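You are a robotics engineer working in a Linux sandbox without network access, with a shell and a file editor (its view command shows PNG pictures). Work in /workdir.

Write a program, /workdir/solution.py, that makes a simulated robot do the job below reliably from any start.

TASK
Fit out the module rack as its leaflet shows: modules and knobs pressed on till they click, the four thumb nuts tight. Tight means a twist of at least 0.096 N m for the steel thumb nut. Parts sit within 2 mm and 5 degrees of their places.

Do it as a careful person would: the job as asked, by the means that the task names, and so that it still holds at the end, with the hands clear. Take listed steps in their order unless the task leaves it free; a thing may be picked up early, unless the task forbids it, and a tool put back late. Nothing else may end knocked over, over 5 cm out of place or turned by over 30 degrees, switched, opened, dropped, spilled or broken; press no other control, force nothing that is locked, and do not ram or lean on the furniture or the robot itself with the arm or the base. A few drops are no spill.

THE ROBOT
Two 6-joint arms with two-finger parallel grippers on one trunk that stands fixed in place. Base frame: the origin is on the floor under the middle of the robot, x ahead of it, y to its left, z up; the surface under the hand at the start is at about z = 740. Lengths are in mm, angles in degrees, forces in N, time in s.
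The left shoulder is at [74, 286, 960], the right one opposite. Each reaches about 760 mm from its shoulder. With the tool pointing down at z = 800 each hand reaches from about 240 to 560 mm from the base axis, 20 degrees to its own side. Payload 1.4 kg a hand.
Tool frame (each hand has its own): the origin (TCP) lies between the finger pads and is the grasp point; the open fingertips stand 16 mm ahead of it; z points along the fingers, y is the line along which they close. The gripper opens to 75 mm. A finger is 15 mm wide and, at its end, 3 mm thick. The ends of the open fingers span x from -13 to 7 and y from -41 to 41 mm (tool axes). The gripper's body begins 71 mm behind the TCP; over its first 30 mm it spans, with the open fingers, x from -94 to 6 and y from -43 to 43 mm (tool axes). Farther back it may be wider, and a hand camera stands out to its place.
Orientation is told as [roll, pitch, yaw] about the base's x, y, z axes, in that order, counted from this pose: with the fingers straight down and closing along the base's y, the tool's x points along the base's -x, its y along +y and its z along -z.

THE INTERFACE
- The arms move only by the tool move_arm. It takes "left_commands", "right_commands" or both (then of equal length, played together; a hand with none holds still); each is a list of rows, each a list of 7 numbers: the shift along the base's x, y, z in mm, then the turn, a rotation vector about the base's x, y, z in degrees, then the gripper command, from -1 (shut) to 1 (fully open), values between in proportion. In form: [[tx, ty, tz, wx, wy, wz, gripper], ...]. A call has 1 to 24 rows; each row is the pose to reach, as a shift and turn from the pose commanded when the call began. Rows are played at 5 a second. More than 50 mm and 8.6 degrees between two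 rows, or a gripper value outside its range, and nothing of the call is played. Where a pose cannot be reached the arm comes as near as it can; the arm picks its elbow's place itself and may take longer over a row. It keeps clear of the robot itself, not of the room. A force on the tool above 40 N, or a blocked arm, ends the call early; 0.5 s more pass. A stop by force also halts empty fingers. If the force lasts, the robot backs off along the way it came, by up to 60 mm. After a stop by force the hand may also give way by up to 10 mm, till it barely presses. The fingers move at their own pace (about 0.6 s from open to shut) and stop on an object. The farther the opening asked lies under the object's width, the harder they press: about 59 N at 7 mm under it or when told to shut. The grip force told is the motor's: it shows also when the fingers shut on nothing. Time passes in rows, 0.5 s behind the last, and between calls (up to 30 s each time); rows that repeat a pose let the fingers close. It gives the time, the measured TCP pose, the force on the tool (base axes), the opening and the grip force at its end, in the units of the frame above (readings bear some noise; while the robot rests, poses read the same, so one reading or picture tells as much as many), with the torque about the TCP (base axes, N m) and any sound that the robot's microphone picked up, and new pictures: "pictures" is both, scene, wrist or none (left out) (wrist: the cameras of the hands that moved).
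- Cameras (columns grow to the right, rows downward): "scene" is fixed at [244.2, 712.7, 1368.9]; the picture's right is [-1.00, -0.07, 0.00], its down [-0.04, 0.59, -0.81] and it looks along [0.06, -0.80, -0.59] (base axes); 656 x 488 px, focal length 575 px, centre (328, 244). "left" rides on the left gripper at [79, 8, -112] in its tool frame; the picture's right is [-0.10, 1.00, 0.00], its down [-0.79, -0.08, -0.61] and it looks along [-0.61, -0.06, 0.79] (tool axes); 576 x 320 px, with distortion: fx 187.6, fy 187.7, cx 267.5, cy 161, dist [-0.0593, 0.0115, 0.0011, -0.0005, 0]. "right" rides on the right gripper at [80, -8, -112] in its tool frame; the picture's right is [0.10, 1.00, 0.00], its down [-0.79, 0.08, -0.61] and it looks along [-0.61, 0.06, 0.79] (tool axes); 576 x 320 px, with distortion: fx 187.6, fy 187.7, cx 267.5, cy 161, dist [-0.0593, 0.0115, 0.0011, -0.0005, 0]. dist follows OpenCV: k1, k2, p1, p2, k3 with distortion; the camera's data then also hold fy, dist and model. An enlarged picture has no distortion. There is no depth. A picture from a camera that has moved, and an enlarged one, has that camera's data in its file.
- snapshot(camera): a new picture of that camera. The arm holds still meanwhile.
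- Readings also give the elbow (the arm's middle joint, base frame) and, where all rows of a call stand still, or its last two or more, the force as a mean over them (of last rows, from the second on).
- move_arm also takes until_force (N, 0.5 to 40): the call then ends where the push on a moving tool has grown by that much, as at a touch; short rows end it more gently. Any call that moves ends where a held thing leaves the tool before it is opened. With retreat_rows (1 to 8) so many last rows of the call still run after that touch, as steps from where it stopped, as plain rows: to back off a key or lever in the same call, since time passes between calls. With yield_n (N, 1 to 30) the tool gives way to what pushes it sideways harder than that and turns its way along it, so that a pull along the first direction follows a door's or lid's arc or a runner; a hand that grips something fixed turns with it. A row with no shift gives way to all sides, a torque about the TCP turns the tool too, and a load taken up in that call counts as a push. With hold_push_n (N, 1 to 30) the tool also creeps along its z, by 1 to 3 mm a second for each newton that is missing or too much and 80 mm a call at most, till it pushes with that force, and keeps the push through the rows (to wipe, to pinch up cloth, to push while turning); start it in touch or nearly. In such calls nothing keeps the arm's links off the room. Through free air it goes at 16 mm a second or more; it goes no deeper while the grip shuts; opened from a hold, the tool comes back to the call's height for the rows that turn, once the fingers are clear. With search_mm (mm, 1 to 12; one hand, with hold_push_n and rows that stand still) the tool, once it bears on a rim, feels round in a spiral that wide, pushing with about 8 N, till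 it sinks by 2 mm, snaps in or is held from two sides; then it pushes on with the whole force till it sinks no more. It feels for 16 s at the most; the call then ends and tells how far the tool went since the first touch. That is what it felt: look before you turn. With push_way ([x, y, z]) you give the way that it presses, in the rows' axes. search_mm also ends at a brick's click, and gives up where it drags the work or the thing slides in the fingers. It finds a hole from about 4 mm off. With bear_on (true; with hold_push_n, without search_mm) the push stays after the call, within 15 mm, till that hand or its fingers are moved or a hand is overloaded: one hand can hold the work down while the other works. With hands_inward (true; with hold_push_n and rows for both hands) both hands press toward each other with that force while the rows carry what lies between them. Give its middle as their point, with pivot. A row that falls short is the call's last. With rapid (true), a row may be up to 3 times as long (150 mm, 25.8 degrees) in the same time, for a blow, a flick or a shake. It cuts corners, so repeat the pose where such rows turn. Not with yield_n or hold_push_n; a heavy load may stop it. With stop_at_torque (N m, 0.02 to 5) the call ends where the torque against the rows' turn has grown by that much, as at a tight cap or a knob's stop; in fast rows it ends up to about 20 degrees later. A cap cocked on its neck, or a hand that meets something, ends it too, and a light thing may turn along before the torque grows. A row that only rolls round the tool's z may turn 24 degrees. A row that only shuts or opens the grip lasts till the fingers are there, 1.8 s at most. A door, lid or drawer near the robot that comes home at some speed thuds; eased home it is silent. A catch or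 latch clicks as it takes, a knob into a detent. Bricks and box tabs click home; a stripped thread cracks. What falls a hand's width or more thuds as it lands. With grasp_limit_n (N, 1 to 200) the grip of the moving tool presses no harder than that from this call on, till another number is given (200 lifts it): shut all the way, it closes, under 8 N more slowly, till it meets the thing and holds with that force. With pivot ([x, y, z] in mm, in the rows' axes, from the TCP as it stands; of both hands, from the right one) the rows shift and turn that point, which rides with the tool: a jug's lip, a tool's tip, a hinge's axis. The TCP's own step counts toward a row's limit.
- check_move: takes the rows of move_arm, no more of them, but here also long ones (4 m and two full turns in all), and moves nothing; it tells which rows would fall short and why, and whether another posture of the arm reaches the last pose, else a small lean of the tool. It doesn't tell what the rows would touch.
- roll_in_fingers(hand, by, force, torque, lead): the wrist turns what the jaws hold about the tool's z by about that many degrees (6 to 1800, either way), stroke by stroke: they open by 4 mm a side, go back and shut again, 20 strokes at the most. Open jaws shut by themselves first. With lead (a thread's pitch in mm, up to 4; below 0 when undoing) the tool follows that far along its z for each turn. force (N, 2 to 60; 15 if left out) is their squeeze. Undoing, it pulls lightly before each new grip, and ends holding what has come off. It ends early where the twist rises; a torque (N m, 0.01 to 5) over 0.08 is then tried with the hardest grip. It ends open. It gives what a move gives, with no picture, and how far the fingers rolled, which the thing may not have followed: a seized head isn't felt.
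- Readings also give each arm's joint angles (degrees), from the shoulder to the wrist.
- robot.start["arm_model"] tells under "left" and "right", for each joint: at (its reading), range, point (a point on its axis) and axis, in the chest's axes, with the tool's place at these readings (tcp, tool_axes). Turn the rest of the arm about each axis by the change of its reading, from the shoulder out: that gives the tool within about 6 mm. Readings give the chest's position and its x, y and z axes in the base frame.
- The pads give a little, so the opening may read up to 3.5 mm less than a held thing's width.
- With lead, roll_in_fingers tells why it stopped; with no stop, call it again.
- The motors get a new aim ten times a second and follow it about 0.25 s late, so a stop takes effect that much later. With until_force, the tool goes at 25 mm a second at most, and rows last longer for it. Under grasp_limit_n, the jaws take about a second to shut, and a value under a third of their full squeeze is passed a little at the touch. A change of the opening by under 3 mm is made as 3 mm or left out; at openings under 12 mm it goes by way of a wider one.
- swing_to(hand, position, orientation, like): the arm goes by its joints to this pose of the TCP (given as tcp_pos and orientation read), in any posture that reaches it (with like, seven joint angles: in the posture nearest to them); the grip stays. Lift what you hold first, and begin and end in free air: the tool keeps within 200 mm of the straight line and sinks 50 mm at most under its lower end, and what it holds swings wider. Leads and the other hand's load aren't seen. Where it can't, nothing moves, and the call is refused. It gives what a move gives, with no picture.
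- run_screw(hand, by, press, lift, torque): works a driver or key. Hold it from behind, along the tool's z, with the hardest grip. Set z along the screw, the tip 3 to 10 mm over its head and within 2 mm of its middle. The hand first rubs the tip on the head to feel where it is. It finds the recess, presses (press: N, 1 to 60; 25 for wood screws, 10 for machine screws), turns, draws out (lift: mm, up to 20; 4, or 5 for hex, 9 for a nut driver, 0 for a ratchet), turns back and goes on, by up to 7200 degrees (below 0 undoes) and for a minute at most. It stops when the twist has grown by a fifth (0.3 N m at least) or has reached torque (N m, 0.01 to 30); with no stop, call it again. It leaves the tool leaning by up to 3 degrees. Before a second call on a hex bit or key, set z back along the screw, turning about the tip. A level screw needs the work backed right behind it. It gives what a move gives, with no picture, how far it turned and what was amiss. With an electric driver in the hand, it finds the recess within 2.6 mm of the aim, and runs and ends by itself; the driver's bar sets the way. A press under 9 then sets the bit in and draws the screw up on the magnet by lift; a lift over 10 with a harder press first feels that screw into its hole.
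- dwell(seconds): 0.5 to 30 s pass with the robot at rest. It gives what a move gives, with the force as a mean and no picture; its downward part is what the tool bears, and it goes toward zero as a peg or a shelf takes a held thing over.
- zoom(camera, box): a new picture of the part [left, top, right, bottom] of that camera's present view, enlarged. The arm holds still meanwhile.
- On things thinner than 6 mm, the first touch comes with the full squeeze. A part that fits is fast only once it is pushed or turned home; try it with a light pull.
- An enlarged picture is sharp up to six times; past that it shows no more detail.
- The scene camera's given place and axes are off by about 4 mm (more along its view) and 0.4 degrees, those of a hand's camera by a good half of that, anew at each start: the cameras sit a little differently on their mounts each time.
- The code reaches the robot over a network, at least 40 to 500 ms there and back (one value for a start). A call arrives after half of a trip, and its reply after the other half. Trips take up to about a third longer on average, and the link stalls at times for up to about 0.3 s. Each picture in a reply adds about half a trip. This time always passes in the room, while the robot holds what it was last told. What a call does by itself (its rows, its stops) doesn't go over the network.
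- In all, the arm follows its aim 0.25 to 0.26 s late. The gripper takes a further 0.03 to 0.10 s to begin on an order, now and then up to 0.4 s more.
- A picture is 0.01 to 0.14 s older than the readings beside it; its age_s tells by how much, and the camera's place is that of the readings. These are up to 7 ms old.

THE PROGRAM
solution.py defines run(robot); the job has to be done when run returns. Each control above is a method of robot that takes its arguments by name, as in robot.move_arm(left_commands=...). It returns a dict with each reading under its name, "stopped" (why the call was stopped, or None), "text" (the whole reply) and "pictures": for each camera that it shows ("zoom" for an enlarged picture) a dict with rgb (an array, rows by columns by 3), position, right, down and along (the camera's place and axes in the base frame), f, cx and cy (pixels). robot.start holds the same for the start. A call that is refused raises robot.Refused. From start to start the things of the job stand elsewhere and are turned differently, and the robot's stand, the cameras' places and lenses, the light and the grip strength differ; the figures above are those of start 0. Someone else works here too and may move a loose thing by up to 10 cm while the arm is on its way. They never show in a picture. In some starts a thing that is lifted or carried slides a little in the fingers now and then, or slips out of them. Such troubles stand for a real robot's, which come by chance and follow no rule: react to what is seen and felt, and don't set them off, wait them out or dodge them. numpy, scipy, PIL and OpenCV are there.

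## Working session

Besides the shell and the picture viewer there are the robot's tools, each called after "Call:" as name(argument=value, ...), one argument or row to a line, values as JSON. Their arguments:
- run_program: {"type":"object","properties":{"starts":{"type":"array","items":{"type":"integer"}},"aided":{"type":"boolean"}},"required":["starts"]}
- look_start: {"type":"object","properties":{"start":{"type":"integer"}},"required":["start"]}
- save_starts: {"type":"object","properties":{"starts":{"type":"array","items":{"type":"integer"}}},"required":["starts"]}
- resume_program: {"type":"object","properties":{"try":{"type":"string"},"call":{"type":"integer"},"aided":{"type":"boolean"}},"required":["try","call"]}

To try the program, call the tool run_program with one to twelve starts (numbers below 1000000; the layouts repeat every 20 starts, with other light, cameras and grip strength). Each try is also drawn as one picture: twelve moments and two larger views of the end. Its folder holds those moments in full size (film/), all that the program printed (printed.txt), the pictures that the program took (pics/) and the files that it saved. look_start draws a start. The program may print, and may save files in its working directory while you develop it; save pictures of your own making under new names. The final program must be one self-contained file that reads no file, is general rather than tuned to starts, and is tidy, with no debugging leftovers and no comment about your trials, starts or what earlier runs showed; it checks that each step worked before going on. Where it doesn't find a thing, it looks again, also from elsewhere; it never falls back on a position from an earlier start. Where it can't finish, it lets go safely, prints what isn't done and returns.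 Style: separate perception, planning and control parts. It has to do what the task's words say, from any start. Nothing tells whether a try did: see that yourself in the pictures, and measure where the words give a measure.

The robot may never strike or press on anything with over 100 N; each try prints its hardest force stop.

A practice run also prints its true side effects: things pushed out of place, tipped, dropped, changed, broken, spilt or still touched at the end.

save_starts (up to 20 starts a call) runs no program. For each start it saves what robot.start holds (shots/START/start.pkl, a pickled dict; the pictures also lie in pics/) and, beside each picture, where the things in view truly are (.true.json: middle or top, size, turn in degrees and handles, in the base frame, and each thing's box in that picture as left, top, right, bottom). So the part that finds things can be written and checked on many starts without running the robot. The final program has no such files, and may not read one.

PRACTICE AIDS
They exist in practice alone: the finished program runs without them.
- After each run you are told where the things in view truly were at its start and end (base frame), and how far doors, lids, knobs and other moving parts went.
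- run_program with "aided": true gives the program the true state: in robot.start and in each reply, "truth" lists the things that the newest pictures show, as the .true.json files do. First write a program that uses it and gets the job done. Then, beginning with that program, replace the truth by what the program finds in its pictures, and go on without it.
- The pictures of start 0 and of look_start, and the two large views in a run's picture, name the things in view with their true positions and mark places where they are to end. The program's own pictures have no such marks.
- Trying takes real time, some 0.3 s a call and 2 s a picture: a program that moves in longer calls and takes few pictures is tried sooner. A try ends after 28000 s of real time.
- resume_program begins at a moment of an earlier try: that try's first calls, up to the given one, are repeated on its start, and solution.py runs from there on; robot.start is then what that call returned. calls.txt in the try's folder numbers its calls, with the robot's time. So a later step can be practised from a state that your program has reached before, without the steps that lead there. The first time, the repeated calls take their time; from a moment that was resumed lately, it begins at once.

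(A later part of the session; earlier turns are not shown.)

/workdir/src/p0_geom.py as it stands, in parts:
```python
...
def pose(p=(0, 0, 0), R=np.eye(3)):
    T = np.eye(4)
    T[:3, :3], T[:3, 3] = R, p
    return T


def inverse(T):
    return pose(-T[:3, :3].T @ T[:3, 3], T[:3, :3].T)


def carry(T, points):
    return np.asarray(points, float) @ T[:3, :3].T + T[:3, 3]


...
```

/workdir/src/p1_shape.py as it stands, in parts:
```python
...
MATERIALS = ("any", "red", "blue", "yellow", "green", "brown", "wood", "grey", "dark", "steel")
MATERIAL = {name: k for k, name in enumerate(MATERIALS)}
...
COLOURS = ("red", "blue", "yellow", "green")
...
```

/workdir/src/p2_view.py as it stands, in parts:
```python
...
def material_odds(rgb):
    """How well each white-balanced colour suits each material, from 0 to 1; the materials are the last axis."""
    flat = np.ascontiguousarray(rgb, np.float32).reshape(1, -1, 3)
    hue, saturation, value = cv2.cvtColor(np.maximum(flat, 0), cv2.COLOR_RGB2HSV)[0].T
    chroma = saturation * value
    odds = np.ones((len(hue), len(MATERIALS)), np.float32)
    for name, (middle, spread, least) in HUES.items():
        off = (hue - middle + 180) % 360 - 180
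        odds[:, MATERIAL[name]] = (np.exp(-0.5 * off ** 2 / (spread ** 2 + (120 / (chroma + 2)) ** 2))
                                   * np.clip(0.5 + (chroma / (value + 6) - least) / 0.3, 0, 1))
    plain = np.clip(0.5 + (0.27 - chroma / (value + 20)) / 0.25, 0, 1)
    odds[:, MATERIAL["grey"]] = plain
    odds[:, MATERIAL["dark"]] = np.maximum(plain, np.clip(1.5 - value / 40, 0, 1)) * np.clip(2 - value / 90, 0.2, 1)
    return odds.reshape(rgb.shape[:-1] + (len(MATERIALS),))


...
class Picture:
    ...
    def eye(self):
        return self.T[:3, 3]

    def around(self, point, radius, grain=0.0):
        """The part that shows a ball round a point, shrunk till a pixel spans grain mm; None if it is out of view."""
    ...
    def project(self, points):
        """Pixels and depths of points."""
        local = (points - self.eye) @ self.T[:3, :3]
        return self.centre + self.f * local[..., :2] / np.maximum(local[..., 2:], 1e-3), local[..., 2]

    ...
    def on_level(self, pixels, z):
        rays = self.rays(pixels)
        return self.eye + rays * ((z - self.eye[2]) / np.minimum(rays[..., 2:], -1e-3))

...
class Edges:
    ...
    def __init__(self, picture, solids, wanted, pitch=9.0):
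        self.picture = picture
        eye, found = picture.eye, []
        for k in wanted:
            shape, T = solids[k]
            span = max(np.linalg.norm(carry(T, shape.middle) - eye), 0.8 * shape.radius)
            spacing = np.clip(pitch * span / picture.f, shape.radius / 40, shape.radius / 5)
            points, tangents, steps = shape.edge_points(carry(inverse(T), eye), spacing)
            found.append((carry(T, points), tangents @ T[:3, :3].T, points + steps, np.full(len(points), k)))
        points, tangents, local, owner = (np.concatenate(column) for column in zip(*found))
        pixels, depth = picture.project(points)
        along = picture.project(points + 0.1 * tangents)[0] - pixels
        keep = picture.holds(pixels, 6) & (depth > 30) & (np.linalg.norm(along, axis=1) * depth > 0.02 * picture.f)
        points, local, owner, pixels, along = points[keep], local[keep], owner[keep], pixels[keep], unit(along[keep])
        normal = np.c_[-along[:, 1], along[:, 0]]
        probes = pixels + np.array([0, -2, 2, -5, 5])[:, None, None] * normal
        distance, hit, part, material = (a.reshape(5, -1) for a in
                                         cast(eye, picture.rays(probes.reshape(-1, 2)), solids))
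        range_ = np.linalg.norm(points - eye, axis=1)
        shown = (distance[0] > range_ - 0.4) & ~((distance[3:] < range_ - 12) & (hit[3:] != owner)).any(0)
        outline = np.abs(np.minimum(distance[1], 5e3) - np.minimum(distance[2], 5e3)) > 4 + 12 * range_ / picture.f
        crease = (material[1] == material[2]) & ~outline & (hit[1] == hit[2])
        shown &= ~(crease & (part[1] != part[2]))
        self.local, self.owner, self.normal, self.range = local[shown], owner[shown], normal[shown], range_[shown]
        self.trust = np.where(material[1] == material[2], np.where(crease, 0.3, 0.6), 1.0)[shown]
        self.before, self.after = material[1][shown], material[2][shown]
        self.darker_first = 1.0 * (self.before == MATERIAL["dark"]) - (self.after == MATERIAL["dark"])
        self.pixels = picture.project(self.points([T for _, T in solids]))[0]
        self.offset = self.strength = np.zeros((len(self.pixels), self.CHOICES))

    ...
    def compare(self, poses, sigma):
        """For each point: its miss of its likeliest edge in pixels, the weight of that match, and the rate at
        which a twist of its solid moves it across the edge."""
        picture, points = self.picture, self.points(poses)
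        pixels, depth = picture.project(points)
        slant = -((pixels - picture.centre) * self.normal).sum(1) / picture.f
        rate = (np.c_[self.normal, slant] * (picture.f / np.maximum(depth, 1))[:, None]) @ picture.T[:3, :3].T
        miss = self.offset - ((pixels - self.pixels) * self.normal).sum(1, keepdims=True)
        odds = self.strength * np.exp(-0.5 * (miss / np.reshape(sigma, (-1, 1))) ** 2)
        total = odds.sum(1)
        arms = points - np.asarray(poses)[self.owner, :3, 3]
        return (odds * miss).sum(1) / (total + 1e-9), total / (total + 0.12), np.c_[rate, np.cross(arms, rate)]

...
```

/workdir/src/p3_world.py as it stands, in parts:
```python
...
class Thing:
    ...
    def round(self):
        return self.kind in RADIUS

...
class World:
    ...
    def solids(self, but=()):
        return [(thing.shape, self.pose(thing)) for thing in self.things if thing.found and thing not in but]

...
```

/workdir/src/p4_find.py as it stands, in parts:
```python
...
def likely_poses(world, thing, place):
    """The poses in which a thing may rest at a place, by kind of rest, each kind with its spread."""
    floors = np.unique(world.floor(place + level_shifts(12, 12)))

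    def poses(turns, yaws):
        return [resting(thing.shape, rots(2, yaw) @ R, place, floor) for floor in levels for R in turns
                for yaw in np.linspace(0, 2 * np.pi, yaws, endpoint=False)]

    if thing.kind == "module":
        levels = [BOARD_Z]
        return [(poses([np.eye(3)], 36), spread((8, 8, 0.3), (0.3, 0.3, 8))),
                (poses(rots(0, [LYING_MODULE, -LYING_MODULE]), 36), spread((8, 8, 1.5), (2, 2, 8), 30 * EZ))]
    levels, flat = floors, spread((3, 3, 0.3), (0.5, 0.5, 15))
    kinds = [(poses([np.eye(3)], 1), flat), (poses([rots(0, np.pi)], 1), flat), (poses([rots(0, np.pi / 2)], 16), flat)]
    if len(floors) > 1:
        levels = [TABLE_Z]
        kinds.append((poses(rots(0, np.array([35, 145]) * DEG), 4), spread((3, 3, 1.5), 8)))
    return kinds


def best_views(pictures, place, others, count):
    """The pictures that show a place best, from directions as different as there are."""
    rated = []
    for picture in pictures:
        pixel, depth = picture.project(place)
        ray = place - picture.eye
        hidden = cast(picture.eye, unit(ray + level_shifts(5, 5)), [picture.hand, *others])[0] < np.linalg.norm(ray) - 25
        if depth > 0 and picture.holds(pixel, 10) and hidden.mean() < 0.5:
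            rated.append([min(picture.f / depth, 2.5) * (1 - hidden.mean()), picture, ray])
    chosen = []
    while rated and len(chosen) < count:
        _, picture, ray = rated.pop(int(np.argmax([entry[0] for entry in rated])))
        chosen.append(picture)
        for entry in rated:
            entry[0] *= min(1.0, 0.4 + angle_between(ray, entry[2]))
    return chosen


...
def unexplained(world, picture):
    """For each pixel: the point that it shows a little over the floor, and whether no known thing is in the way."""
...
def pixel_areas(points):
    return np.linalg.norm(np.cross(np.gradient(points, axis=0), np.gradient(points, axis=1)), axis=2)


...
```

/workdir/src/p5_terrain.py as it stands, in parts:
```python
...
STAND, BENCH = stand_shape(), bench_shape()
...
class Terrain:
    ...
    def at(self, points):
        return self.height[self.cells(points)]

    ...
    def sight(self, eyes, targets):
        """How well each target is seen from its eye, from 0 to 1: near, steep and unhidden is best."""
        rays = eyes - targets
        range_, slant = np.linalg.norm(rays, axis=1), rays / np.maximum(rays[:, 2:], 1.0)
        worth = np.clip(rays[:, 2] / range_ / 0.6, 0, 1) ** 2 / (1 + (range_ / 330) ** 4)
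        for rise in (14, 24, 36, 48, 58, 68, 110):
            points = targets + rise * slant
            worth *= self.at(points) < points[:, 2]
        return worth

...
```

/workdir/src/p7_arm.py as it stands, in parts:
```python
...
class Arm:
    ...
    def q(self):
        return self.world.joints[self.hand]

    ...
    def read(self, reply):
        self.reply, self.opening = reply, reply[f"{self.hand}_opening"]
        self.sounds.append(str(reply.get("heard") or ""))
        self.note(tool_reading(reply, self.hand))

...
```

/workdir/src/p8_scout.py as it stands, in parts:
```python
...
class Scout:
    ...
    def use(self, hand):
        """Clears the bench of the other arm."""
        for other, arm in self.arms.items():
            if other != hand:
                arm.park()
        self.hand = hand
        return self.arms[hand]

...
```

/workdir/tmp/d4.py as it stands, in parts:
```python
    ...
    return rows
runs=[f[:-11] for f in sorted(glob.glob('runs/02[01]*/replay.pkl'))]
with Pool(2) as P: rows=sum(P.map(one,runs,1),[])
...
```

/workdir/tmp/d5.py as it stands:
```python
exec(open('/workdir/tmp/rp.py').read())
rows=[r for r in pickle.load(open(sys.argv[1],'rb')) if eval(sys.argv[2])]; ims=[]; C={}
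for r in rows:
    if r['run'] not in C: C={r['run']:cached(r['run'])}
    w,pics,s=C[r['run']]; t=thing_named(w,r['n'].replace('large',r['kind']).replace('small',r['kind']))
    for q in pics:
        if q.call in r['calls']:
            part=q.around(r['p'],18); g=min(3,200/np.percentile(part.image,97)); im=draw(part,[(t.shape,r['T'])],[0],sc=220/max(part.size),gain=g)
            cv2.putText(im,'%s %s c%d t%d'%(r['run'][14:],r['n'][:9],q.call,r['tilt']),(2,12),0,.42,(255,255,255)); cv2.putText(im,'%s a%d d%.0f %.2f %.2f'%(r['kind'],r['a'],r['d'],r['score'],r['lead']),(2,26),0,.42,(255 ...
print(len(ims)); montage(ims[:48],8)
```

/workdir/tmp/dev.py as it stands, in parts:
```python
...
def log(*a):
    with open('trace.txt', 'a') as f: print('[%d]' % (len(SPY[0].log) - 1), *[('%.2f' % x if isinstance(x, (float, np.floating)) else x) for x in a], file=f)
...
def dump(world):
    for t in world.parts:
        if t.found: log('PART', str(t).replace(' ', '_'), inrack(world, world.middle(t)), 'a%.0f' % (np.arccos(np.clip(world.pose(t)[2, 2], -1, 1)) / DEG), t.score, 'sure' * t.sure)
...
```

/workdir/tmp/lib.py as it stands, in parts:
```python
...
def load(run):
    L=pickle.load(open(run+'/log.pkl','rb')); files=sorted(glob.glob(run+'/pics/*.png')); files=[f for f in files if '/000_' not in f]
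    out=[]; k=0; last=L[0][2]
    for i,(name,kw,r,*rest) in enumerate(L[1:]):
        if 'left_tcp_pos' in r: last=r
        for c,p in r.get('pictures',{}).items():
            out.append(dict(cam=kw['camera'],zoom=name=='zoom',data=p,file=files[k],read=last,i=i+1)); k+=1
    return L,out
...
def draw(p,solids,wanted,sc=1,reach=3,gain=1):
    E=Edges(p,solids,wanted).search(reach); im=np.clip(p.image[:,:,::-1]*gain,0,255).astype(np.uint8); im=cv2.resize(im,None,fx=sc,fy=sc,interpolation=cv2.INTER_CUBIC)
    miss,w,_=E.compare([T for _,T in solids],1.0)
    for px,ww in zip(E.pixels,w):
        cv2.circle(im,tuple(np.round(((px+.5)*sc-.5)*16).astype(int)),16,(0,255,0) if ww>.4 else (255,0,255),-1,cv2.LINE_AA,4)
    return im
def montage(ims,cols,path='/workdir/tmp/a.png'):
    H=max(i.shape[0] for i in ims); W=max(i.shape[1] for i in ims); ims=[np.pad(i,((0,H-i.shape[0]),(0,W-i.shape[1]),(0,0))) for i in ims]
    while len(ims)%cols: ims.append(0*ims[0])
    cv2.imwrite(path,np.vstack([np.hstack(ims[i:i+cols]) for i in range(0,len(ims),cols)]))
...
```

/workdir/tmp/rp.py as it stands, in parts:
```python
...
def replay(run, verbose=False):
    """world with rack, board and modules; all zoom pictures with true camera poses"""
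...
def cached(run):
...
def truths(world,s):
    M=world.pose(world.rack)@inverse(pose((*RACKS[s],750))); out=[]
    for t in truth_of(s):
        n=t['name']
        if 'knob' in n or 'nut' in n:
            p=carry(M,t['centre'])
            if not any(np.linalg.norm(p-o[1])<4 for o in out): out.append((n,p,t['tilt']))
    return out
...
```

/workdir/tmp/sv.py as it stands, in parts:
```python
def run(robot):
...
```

View /workdir/tmp/a.png

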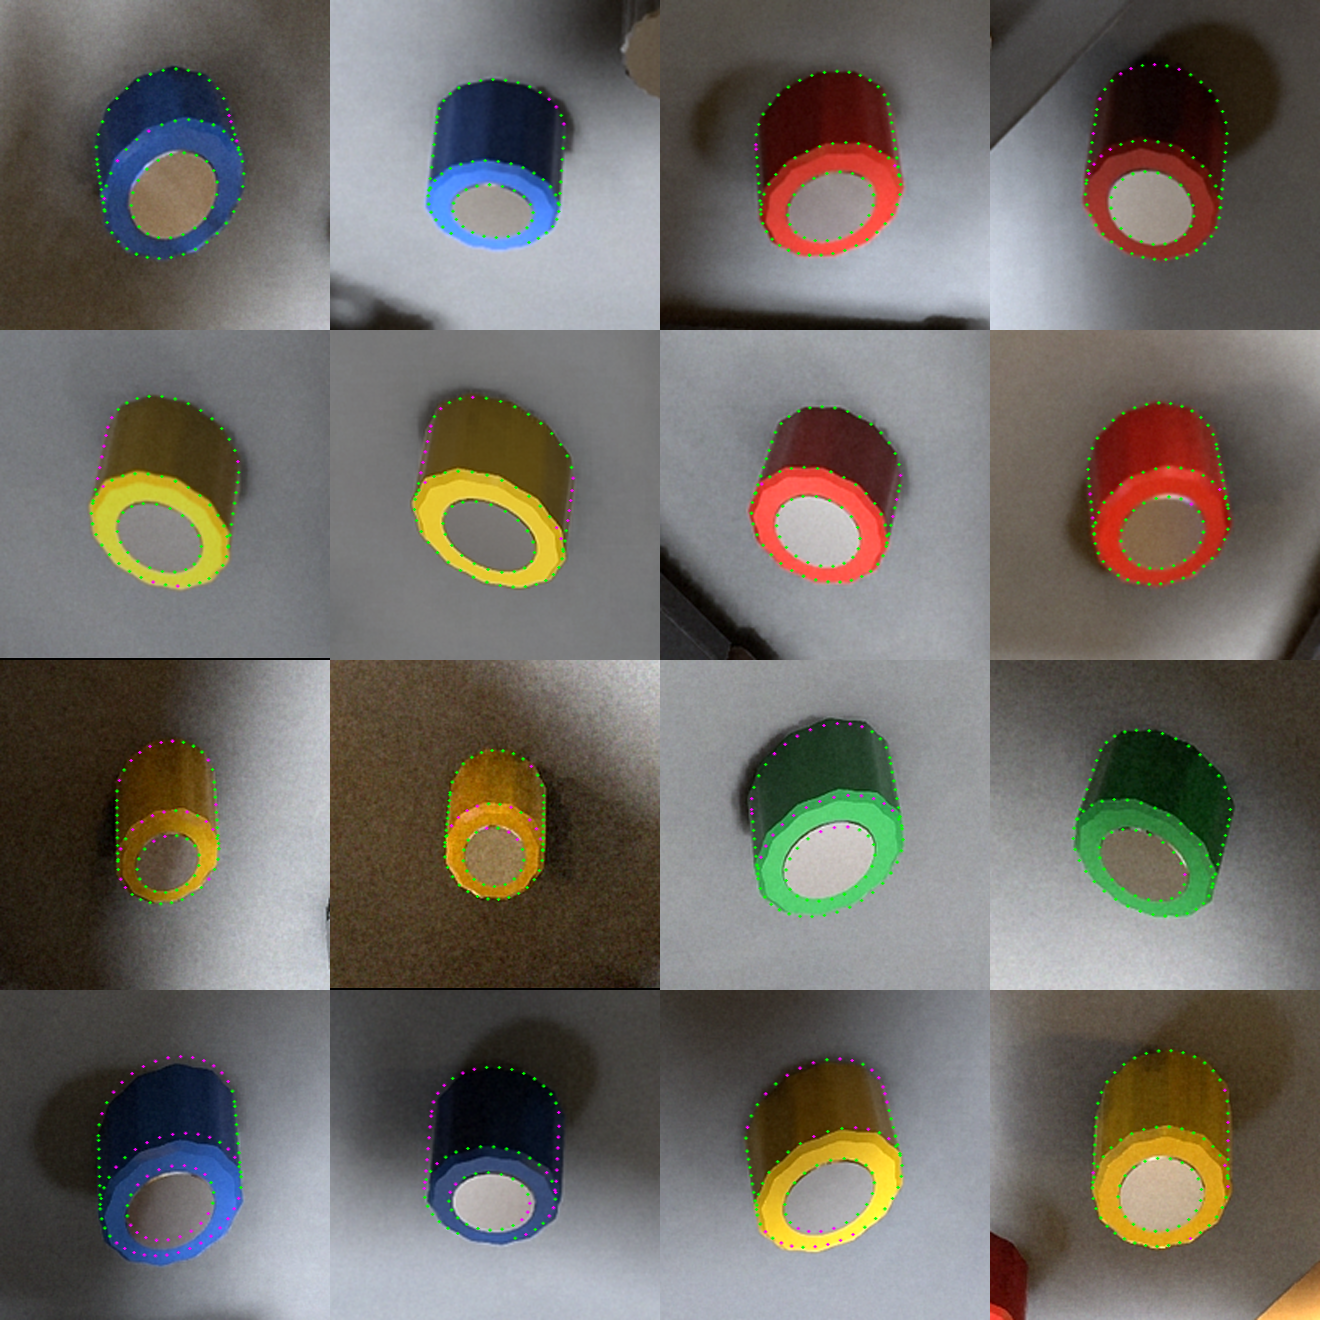

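```bash
cd /workdir && export OPENBLAS_NUM_THREADS=1; python3 - <<'EOF'
f='src/p2_view.py'; s=open(f).read()
s=s.replace('''        self.trust = np.where(material''','''        self.round = np.array([not shape.corners for shape, _ in solids])[self.owner]
        self.trust = np.where(material''')
s=s.replace('''        arms = points - np.asarray(poses)[self.owner, :3, 3]
        return (odds * miss).sum(1) / (total + 1e-9), total / (total + 0.12), np.c_[rate, np.cross(arms, rate)]''','''        frames = np.asarray(poses)[self.owner, :3]
        turning, spin = np.cross(points - frames[..., 3], rate), frames[..., 2] * self.round[:, None]
        turning -= spin * (turning * spin).sum(1, keepdims=True)        # a round thing looks the same however it is spun
        return (odds * miss).sum(1) / (total + 1e-9), total / (total + 0.12), np.c_[rate, turning]''')
open(f,'w').write(s)
f='src/p5_terrain.py'; s=open(f).read()
s=s.replace("(14, 24, 36, 48, 58, 68, 110)","(14, 24, 36, 48, 58, 68, 85, 97)")
open(f,'w').write(s)
f='src/p4_find.py'; s=open(f).read()
s=s.replace("[picture.hand, *others])[0] < np.linalg.norm(ray) - 25","[picture.hand, (STAND, np.eye(4)), *others])[0] < np.linalg.norm(ray) - 25")
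open(f,'w').write(s)
EOF
python3 tmp/d4.py tmp/v1.pkl
python3 - <<'EOF'
f='/workdir/src/p2_view.py'; s=open(f).read()
s=s.replace('''        odds[:, MATERIAL[name]] = (np.exp(-0.5 * off ** 2 / (spread ** 2 + (120 / (chroma + 2)) ** 2))
                                   * np.clip(0.5 + (chroma / (value + 6) - least) / 0.3, 0, 1))''','''        odds[:, MATERIAL[name]] = np.maximum(np.exp(-0.5 * off ** 2 / (spread ** 2 + (120 / (chroma + 2)) ** 2))
                                             * np.clip(0.5 + (vividness - least) / 0.3, 0, 1), gloom)''')
s=s.replace('''    odds = np.ones((len(hue), len(MATERIALS)), np.float32)''','''    vividness = chroma / np.minimum(value + 6, 140)             # glare adds white to a colour
    gloom = np.clip(0.9 - value / 45, 0, 0.5)                   # in deep shade any colour is possible
    odds = np.ones((len(hue), len(MATERIALS)), np.float32)''')
open(f,'w').write(s)
EOF
echo; python3 tmp/d4.py tmp/v2.pkl;  python3 tmp/d5.py tmp/v2.pkl "(r['mode']!='survey' and (not r['ok'] or r['score']<.5)) or (r['score']<.45)"
```

```text
survey nut 96 ok 0.89 score [0.57 0.63 0.7 ] lead ok [0.03 0.07] wrong [0.09 0.06 0.06 0.03]
survey red 46 ok 0.98 score [0.28 0.52 0.72] lead ok [0.1  0.13] wrong [0.03]
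survey blue 45 ok 0.93 score [0.33 0.4  0.69] lead ok [0.02 0.12] wrong [0.19 0.02 0.01]
survey yellow 54 ok 0.96 score [0.27 0.51 0.68] lead ok [0.06 0.13] wrong [0.02 0.  ]
survey green 42 ok 0.88 score [0.29 0.49 0.66] lead ok [0.02 0.1 ] wrong [0.04 0.02 0.02 0.01]
close1 nut 82 ok 0.98 score [0.55 0.61 0.67] lead ok [0.08 0.11] wrong [0.06 0.  ]
close1 red 40 ok 1.00 score [0.6  0.65 0.71] lead ok [0.13 0.14] wrong []
close1 blue 37 ok 1.00 score [0.5  0.51 0.71] lead ok [0.08 0.14] wrong []
close1 yellow 37 ok 1.00 score [0.44 0.51 0.66] lead ok [0.12 0.14] wrong []
close1 green 37 ok 0.86 score [0.31 0.41 0.68] lead ok [0.07 0.13] wrong [0.04 0.03 0.02 0.01]
close2 nut 40 ok 1.00 score [0.48 0.63 0.69] lead ok [0.14 0.2 ] wrong []
close2 red 20 ok 1.00 score [0.66 0.67 0.73] lead ok [0.12 0.14] wrong []
close2 blue 17 ok 1.00 score [0.52 0.54 0.72] lead ok [0.09 0.13] wrong []
close2 yellow 18 ok 1.00 score [0.54 0.57 0.67] lead ok [0.12 0.14] wrong []
close2 green 18 ok 1.00 score [0.48 0.51 0.71] lead ok [0.12 0.14] wrong []

survey nut 96 ok 0.90 score [0.57 0.63 0.7 ] lead ok [0.02 0.07] wrong [0.09 0.06 0.06 0.03]
survey red 46 ok 0.98 score [0.29 0.59 0.72] lead ok [0.1  0.13] wrong [0.03]
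survey blue 45 ok 0.93 score [0.36 0.45 0.7 ] lead ok [0.02 0.12] wrong [0.19 0.02 0.01]
survey yellow 54 ok 0.98 score [0.37 0.51 0.68] lead ok [0.05 0.13] wrong [0.]
survey green 42 ok 0.88 score [0.29 0.5  0.66] lead ok [0.02 0.1 ] wrong [0.03 0.01 0.01 0.  ]
close1 nut 82 ok 0.98 score [0.55 0.61 0.67] lead ok [0.08 0.11] wrong [0.06 0.  ]
close1 red 40 ok 1.00 score [0.61 0.65 0.71] lead ok [0.12 0.13] wrong []
close1 blue 37 ok 1.00 score [0.54 0.56 0.72] lead ok [0.09 0.14] wrong []
close1 yellow 37 ok 1.00 score [0.44 0.51 0.66] lead ok [0.12 0.14] wrong []
close1 green 37 ok 0.86 score [0.33 0.46 0.68] lead ok [0.09 0.13] wrong [0.06 0.03 0.01 0.01]
close2 nut 40 ok 1.00 score [0.48 0.63 0.69] lead ok [0.14 0.2 ] wrong []
close2 red 20 ok 1.00 score [0.66 0.67 0.73] lead ok [0.12 0.14] wrong []
close2 blue 17 ok 1.00 score [0.6  0.62 0.73] lead ok [0.1  0.13] wrong []
close2 yellow 18 ok 1.00 score [0.55 0.57 0.67] lead ok [0.12 0.14] wrong []
close2 green 18 ok 1.00 score [0.54 0.59 0.71] lead ok [0.12 0.14] wrong []
32
```

View /workdir/tmp/a.png

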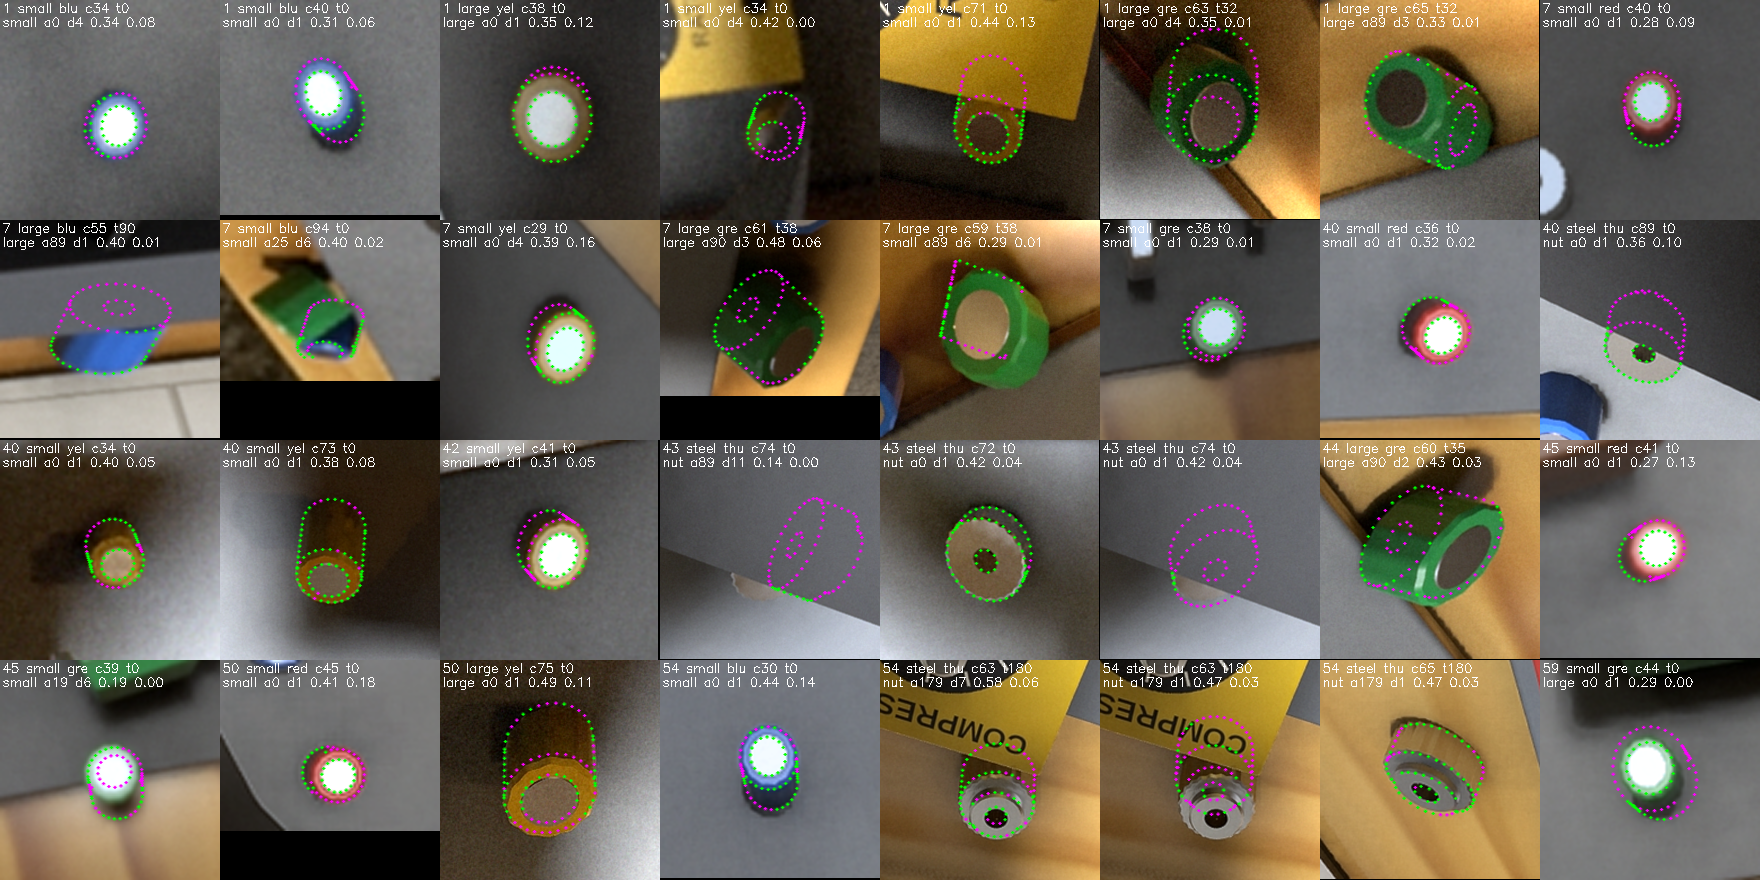

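```bash
cd /workdir && export OPENBLAS_NUM_THREADS=1; sed -i 's/floors = np.unique(world.floor(place + level_shifts(12, 12)))/floors = np.unique(world.floor(place + level_shifts(17, 17)))/' src/p4_find.py; cat > tmp/d7.py <<'EOF'
exec(open('/workdir/tmp/rp.py').read())
rows=[r for r in pickle.load(open('tmp/v2.pkl','rb')) if r['mode']=='close1' and 'nut' in r['n'] and r['tilt']>20]; ims=[]; C={}
for r in rows:
    if r['run'] not in C: C={r['run']:cached(r['run'])}
    w,pics,s=C[r['run']]; t=w.nuts[0]; q=[q for q in pics if q.call in r['calls']][0]
    part=q.around(r['p'],13); gg=min(3,200/np.percentile(part.image,97)); sc=420/max(part.size)
    ims.append(draw(part,[(t.shape,r['T'])],[0],sc=sc,gain=gg)); ims.append(cv2.resize(np.clip(part.image[:,:,::-1]*gg,0,255).astype(np.uint8),None,fx=sc,fy=sc,interpolation=cv2.INTER_CUBIC))
    print(r['run'],r['tilt'],r['score'],r['lead'],r['d'])
montage(ims,4)
EOF
python3 tmp/d7.py
```

```text
runs/021_start42 90 0.6787513435531791 0.09891392136306199 1.1721544410160554
runs/021_start42 90 0.7021726793909173 0.16299395844846787 0.667825297049222
runs/021_start53 90 0.6868267819644082 0.10449181541653818 0.9275672804101595
runs/021_start53 90 0.7342095646494194 0.15983782197507446 1.0925605288874836
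runs/021_start54 180 0.5797667598387765 0.058302074906025236 6.796102378372702
runs/021_start54 180 0.6669566407876525 0.07058148037296919 0.526769727092814
```

View /workdir/tmp/a.png

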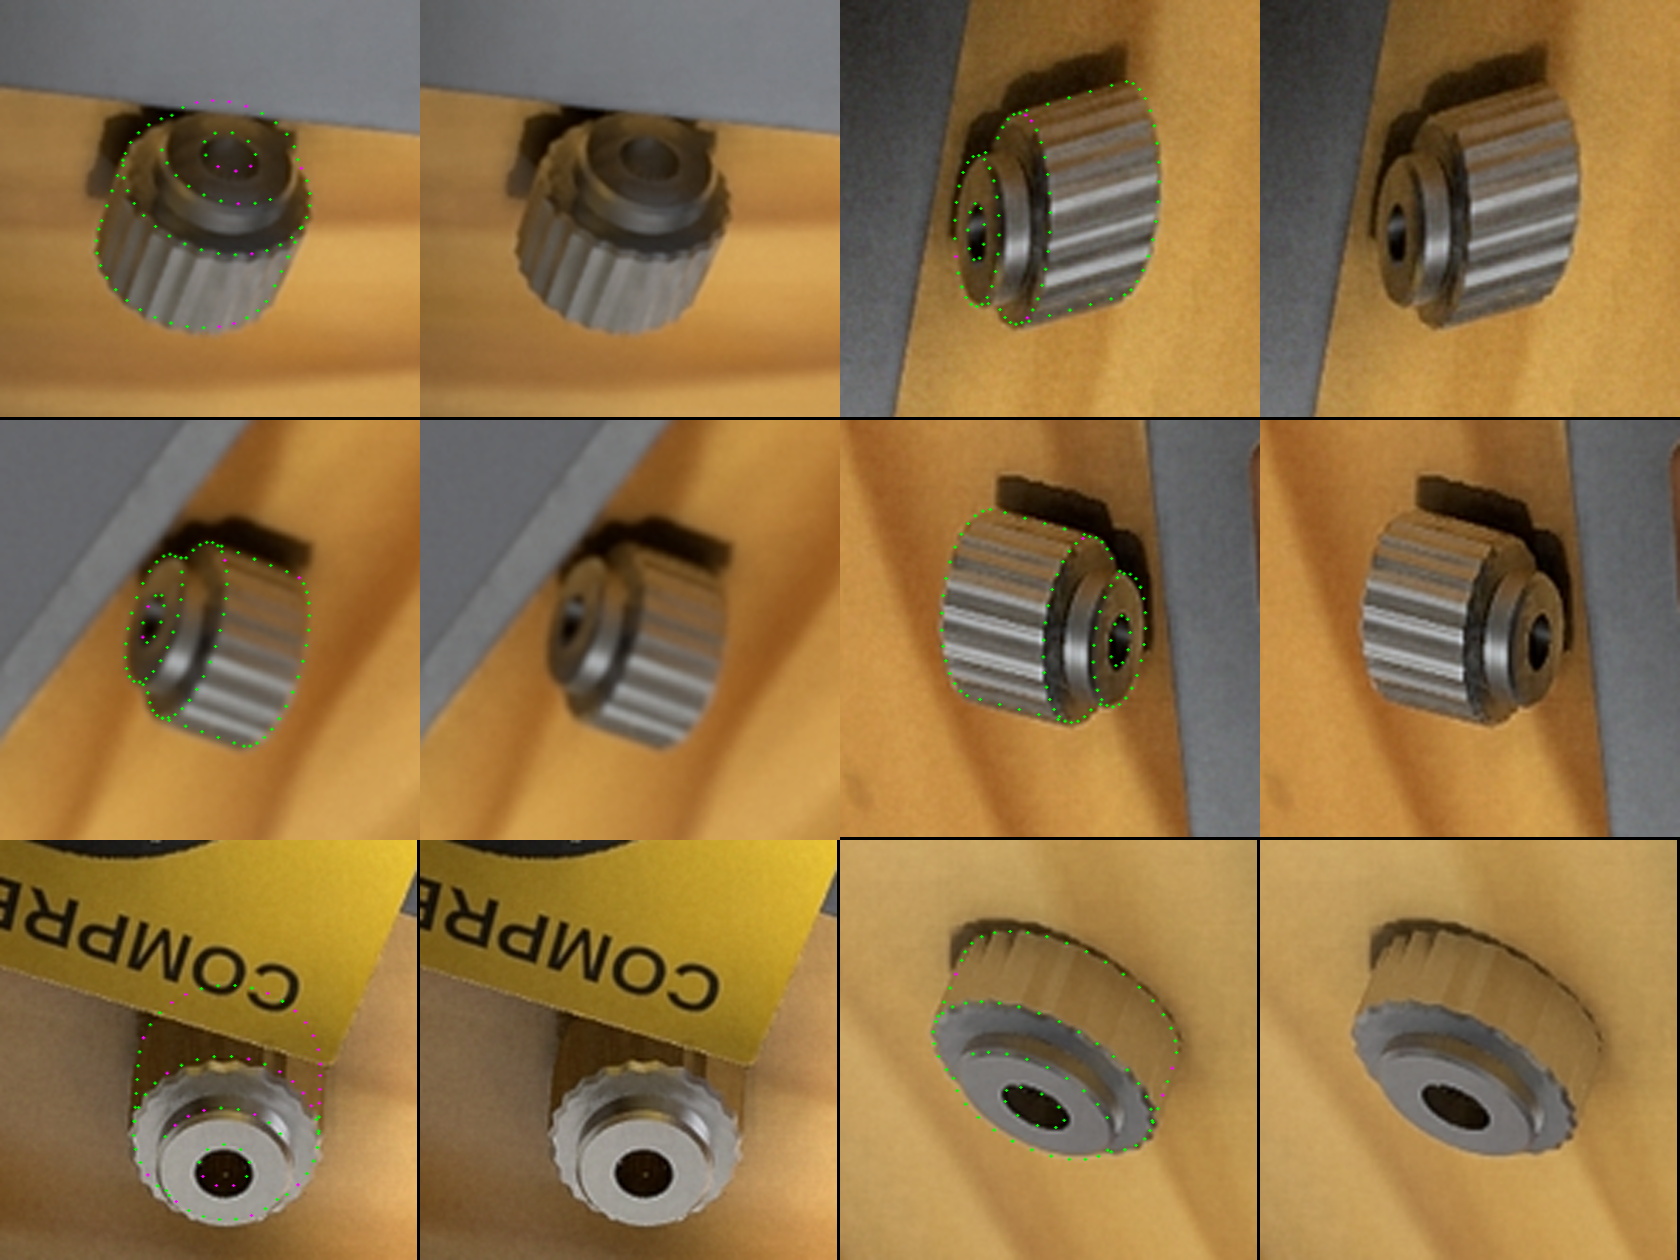

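```bash
cd /workdir && export OPENBLAS_NUM_THREADS=1; cat > tmp/d8.py <<'EOF'
exec(open('/workdir/tmp/rp.py').read())
from multiprocessing import Pool
def feats(world,picture):
    points, free = unexplained(world, picture)
    if not free.any(): return []
    areas = pixel_areas(points); grain = np.sqrt(np.median(areas[free]))
    image = cv2.GaussianBlur(picture.image, (0, 0), 0.8)
    floor = cv2.medianBlur(np.clip(image, 0, 255).astype(np.uint8), 2 * int(np.clip(22 / grain, 8, 45)) + 1)
    raw=np.minimum(np.abs(np.log((image + 10) / (floor + 10.0))).max(2), 0.5)
    odd = cv2.GaussianBlur((raw*free).astype(np.float32), (0, 0), 4.5 / grain)
    peaks = (odd >= cv2.dilate(odd, np.ones((2 * int(9 / grain) + 1,) * 2, np.uint8))) & (odd > 0.06) & free
    # structure tensor of the log image
    L=np.log(image+12); gx,gy=(cv2.Sobel(L,cv2.CV_32F,*o,scale=.125)*free[...,None] for o in((1,0),(0,1)))
    mag=np.sqrt((gx*gx+gy*gy).sum(2))+1e-6; wt=(np.minimum(np.maximum(mag-.02,0),.08)/mag**2).astype(np.float32)
    xx,xy,yy=(cv2.GaussianBlur((a*b).sum(2).astype(np.float32)*wt,(0,0),8/grain)/grain for a,b in((gx,gx),(gx,gy),(gy,gy)))
    tr=(xx+yy)/2; df=np.sqrt((xx-yy)**2/4+xy**2); lo,hi=tr-df,tr+df
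    odds=material_odds(image); out=[]
    for row, column in np.argwhere(peaks):
        place=points[row,column]; near = free & (np.abs(points - place).max(2) < 14)
        cols=[areas[near] @ (odds[near, MATERIAL[c]] > 0.55) for c in COLOURS]
        ring=place+21*np.array([[np.cos(a),np.sin(a),0] for a in np.arange(24)*np.pi/12]); px=picture.project(ring)[0]
        rv=picture.at(px[None],odd)[0]; fr=picture.at(px[None],free.astype(np.float32))[0]
        out.append(dict(odd=odd[row,column],ring=np.sort(rv)[::-1][[0,3,8]],free=fr.mean(),fn=near.sum()/(np.abs(points - place).max(2) < 14).sum(),lo=lo[row,column]*1e3,hi=hi[row,column]*1e3,cols=np.array(cols),place=picture.on_level([column,row],world.floor(place)+7),call=picture.call,px=(column,row)))
    return out
def one(run):
    w,pics,s=cached(run); T=truths(w,s); rows=[]; missed=[]
    for q in [q for q in pics if q.f<500 and not(s==3 and q.cam=='left')][:10]:
        F=feats(w,q)
        for f in F:
            d=[np.linalg.norm((f['place']-p)[:2]) for n,p,t in T]; k=int(np.argmin(d)); f.update(run=run,d=d[k],n=T[k][0],r=carry(inverse(w.pose(w.rack)),f['place']))
        rows+=F
        for n,p,t in T:
            if best_views([q],p,w.solids(),1) and not any(np.linalg.norm((f['place']-p)[:2])<10 for f in F): missed.append((run[5:],q.call,n))
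    return rows,missed
runs=[f[:-11] for f in sorted(glob.glob('runs/02[01]*/replay.pkl'))]
with Pool(2) as P: R=P.map(one,runs,1)
rows=sum((r[0] for r in R),[]); print(sum((r[1] for r in R),[])); pickle.dump(rows,open('tmp/spots.pkl','wb'))
import matplotlib; matplotlib.use('Agg'); import matplotlib.pyplot as plt
fig,ax=plt.subplots(2,3,figsize=(17,10)); ax=ax.ravel()
for sel,c in ((lambda r:r['d']>22,'0.6'),(lambda r:r['d']<10 and 'knob' in r['n'],'b'),(lambda r:r['d']<10 and 'nut' in r['n'],'r')):
    Q=[r for r in rows if sel(r)]; g=lambda k:np.array([r[k] for r in Q]); print(c,len(Q))
    ax[0].plot(g('odd'),g('ring')[:,1],'.',c=c); ax[1].plot(g('lo'),g('lo')/g('hi'),'.',c=c); ax[2].plot(g('odd'),g('lo'),'.',c=c); ax[3].plot(g('fn'),g('lo'),'.',c=c); ax[4].plot(g('r')[:,1],g('r')[:,0],'.',c=c); ax[5].plot(g('cols').max(1),np.sort(g('cols'),1)[:,-2],'.',c=c)
plt.tight_layout(); plt.savefig('tmp/a.png',dpi=90)
EOF
python3 tmp/d8.py
```

```text
[('020_start1', 36, 'small green knob'), ('020_start7', 31, 'steel thumb nut'), ('020_start7', 31, 'small green knob'), ('020_start7', 31, 'steel thumb nut'), ('021_start40', 30, 'small green knob'), ('021_start40', 34, 'small yellow knob'), ('021_start40', 39, 'large yellow knob'), ('021_start42', 32, 'steel thumb nut'), ('021_start43', 38, 'steel thumb nut'), ('021_start43', 44, 'steel thumb nut'), ('021_start43', 44, 'steel thumb nut'), ('021_start44', 30, 'large blue knob'), ('021_start44', 30, 'steel thumb nut'), ('021_start44', 32, 'small red knob'), ('021_start44', 36, 'steel thumb nut'), ('021_start45', 30, 'small blue knob'), ('021_start45', 34, 'steel thumb nut'), ('021_start45', 43, 'steel thumb nut'), ('021_start50', 36, 'steel thumb nut'), ('021_start53', 32, 'small green knob'), ('021_start53', 34, 'steel thumb nut'),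 ('021_start53', 36, 'steel thumb nut'), ('021_start53', 47, 'small green knob'), ('021_start54', 34, 'large red knob'), ('021_start59', 31, 'large green knob')]Traceback (most recent call last):
  File "/workdir/tmp/d8.py", line 38, in <module>
    import matplotlib; matplotlib.use('Agg'); import matplotlib.pyplot as plt
    ^^^^^^^^^^^^^^^^^
ModuleNotFoundError: No module named 'matplotlib'
```

View /workdir/tmp/a.png

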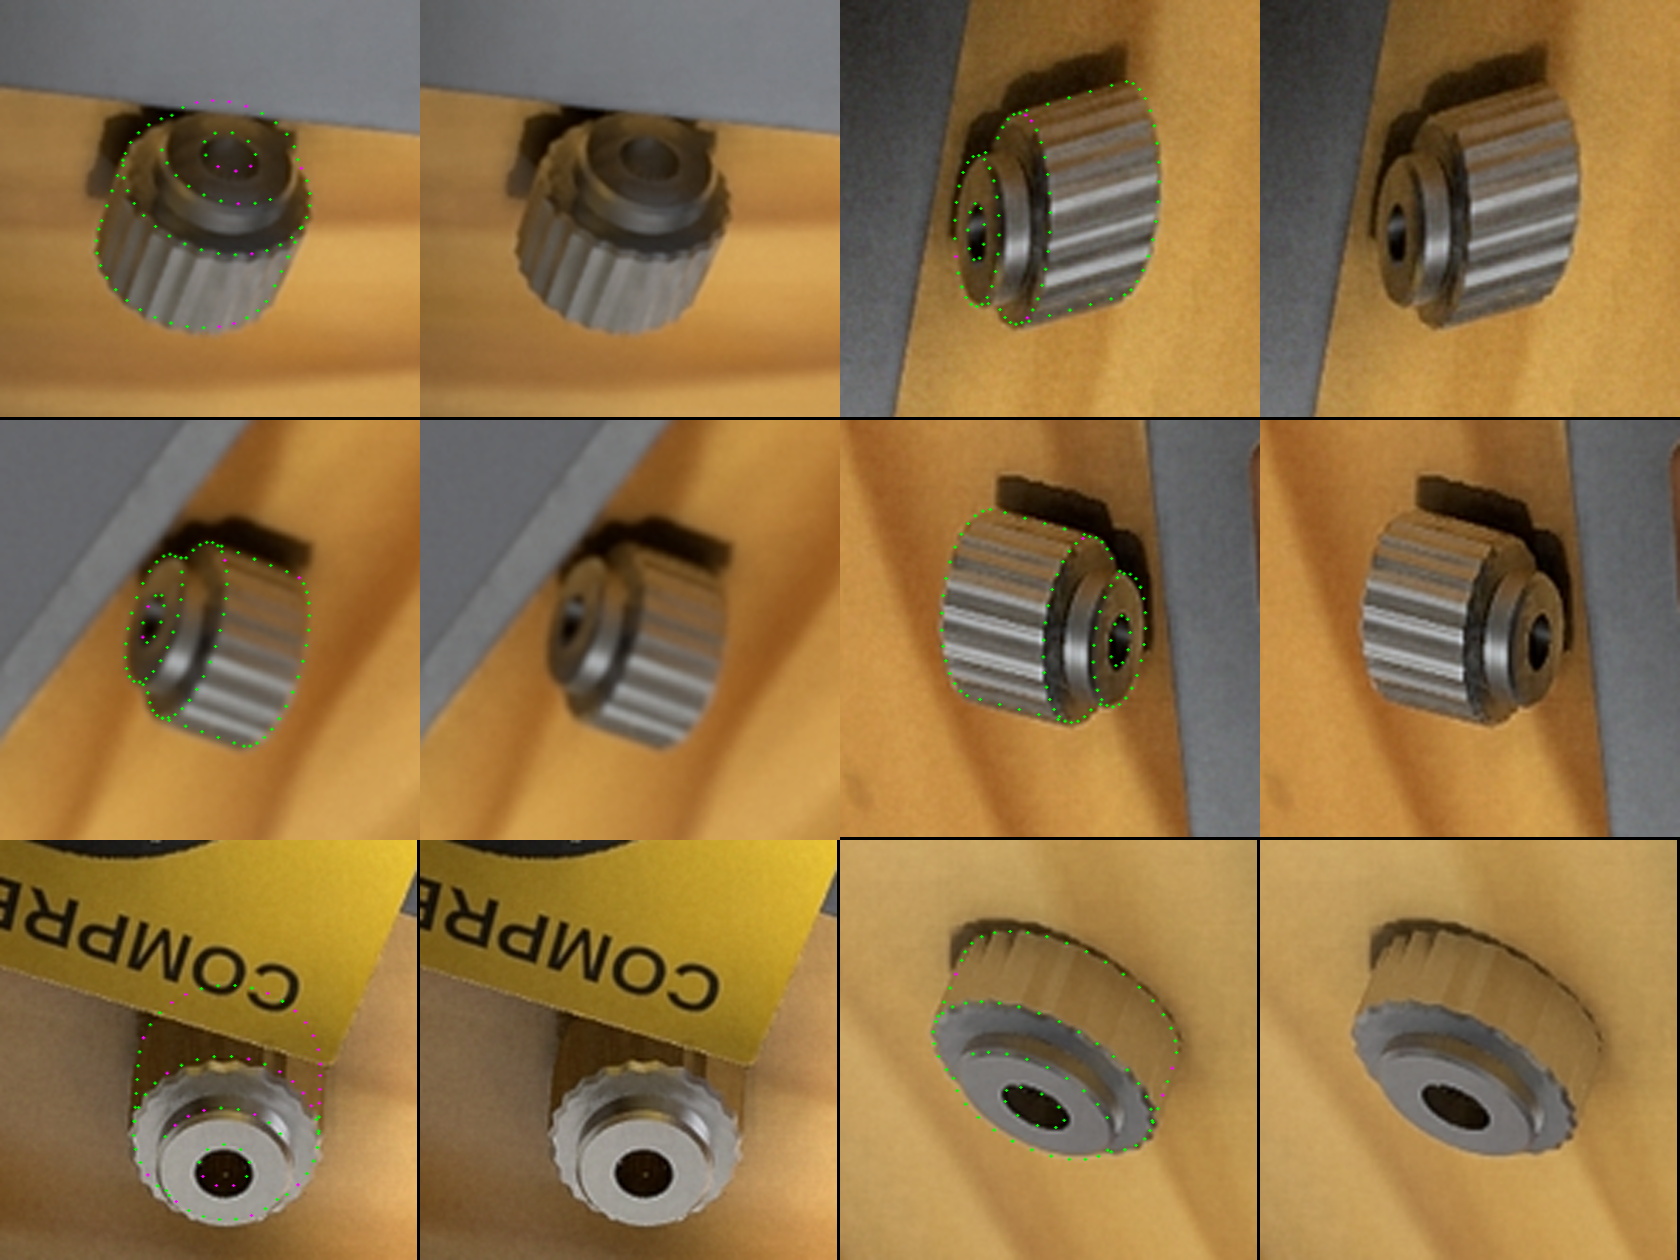

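```bash
cd /workdir && export OPENBLAS_NUM_THREADS=1; sed -i '/^import matplotlib/,$d' tmp/d8.py; cat > tmp/d9.py <<'EOF'
import pickle,numpy as np
np.set_printoptions(precision=3,suppress=True,linewidth=200)
rows=pickle.load(open('tmp/spots.pkl','rb'))
F=[r for r in rows if r['d']>22]; K=[r for r in rows if r['d']<10 and 'knob' in r['n']]; N=[r for r in rows if r['d']<10 and 'nut' in r['n']]
print(len(F),len(K),len(N),len(rows))
fs={'odd':lambda r:r['odd'],'prom0':lambda r:r['odd']-r['ring'][0],'prom1':lambda r:r['odd']-r['ring'][1],'prom2':lambda r:r['odd']-r['ring'][2],'lo':lambda r:r['lo'],'iso':lambda r:r['lo']/(r['hi']+1e-9),'lo*iso':lambda r:r['lo']**2/(r['hi']+1e-9),'fn':lambda r:r['fn'],'lo*iso*odd':lambda r:r['lo']**2/(r['hi']+1e-9)*r['odd'],'iso*prom':lambda r:r['lo']/(r['hi']+1e-9)*(r['odd']-.7*r['ring'][1]),'lo*iso*prom':lambda r:r['lo']**2/(r['hi']+1e-9)*(r['odd']-.7*r['ring'][1])}
for n,f in fs.items():
    a,k,u=(np.array([f(r) for r in Q]) for Q in(F,K,N)); t=np.percentile(u,[5,10,25])
    print(n.ljust(12),'nut',t,'knob',np.percentile(k,[5,10,25]),'false above',[(a>x).sum() for x in t])
C=('red','blue','yellow','green')
own=np.array([r['cols'][[c in r['n'] for c in C].index(True)] for r in K]); print('own colour area',np.percentile(own,[1,3,5,10,25,50]))
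print('other',np.percentile([max(a for a,c in zip(r['cols'],C) if c not in r['n']) for r in K],[50,75,90,97]),'nut',np.percentile([r['cols'].max() for r in N],[50,75,90,97]),'false',np.percentile([r['cols'].max() for r in F],[50,75,90,97]))
print('d',np.percentile([r['d'] for r in K+N],[50,75,90]))
EOF
python3 tmp/d9.py
```

```text
2237 207 105 2592
odd          nut [0.221 0.261 0.29 ] knob [0.313 0.379 0.422] false above [np.int64(1185), np.int64(957), np.int64(823)]
prom0        nut [0.001 0.004 0.077] knob [0.001 0.006 0.054] false above [np.int64(1459), np.int64(1269), np.int64(306)]
prom1        nut [0.078 0.107 0.167] knob [0.073 0.094 0.17 ] false above [np.int64(852), np.int64(587), np.int64(247)]
prom2        nut [0.126 0.157 0.222] knob [0.141 0.186 0.268] false above [np.int64(911), np.int64(682), np.int64(314)]
lo           nut [12.263 13.054 14.993] knob [15.835 18.658 24.008] false above [np.int64(363), np.int64(338), np.int64(272)]
iso          nut [0.348 0.397 0.473] knob [0.384 0.464 0.589] false above [np.int64(672), np.int64(583), np.int64(440)]
lo*iso       nut [4.286 5.478 7.249] knob [ 6.633 10.113 14.154] false above [np.int64(473), np.int64(378), np.int64(297)]
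fn           nut [0.868 1.    1.   ] knob [0.907 1.    1.   ] false above [np.int64(1196), np.int64(0), np.int64(0)]
lo*iso*odd   nut [1.212 1.714 2.162] knob [2.627 4.126 6.081] false above [np.int64(441), np.int64(341), np.int64(296)]
iso*prom     nut [0.067 0.079 0.106] knob [0.084 0.105 0.144] false above [np.int64(406), np.int64(340), np.int64(215)]
lo*iso*prom  nut [0.879 1.16  1.639] knob [1.447 2.288 3.773] false above [np.int64(350), np.int64(288), np.int64(216)]
own colour area [  0.362  13.504  37.474  69.272 161.069 243.422]
other [ 0.     0.     5.718 50.069] nut [  0.      0.      0.    121.165] false [ 0.     0.     0.    31.072]
d [3.31  6.154 8.718]
```

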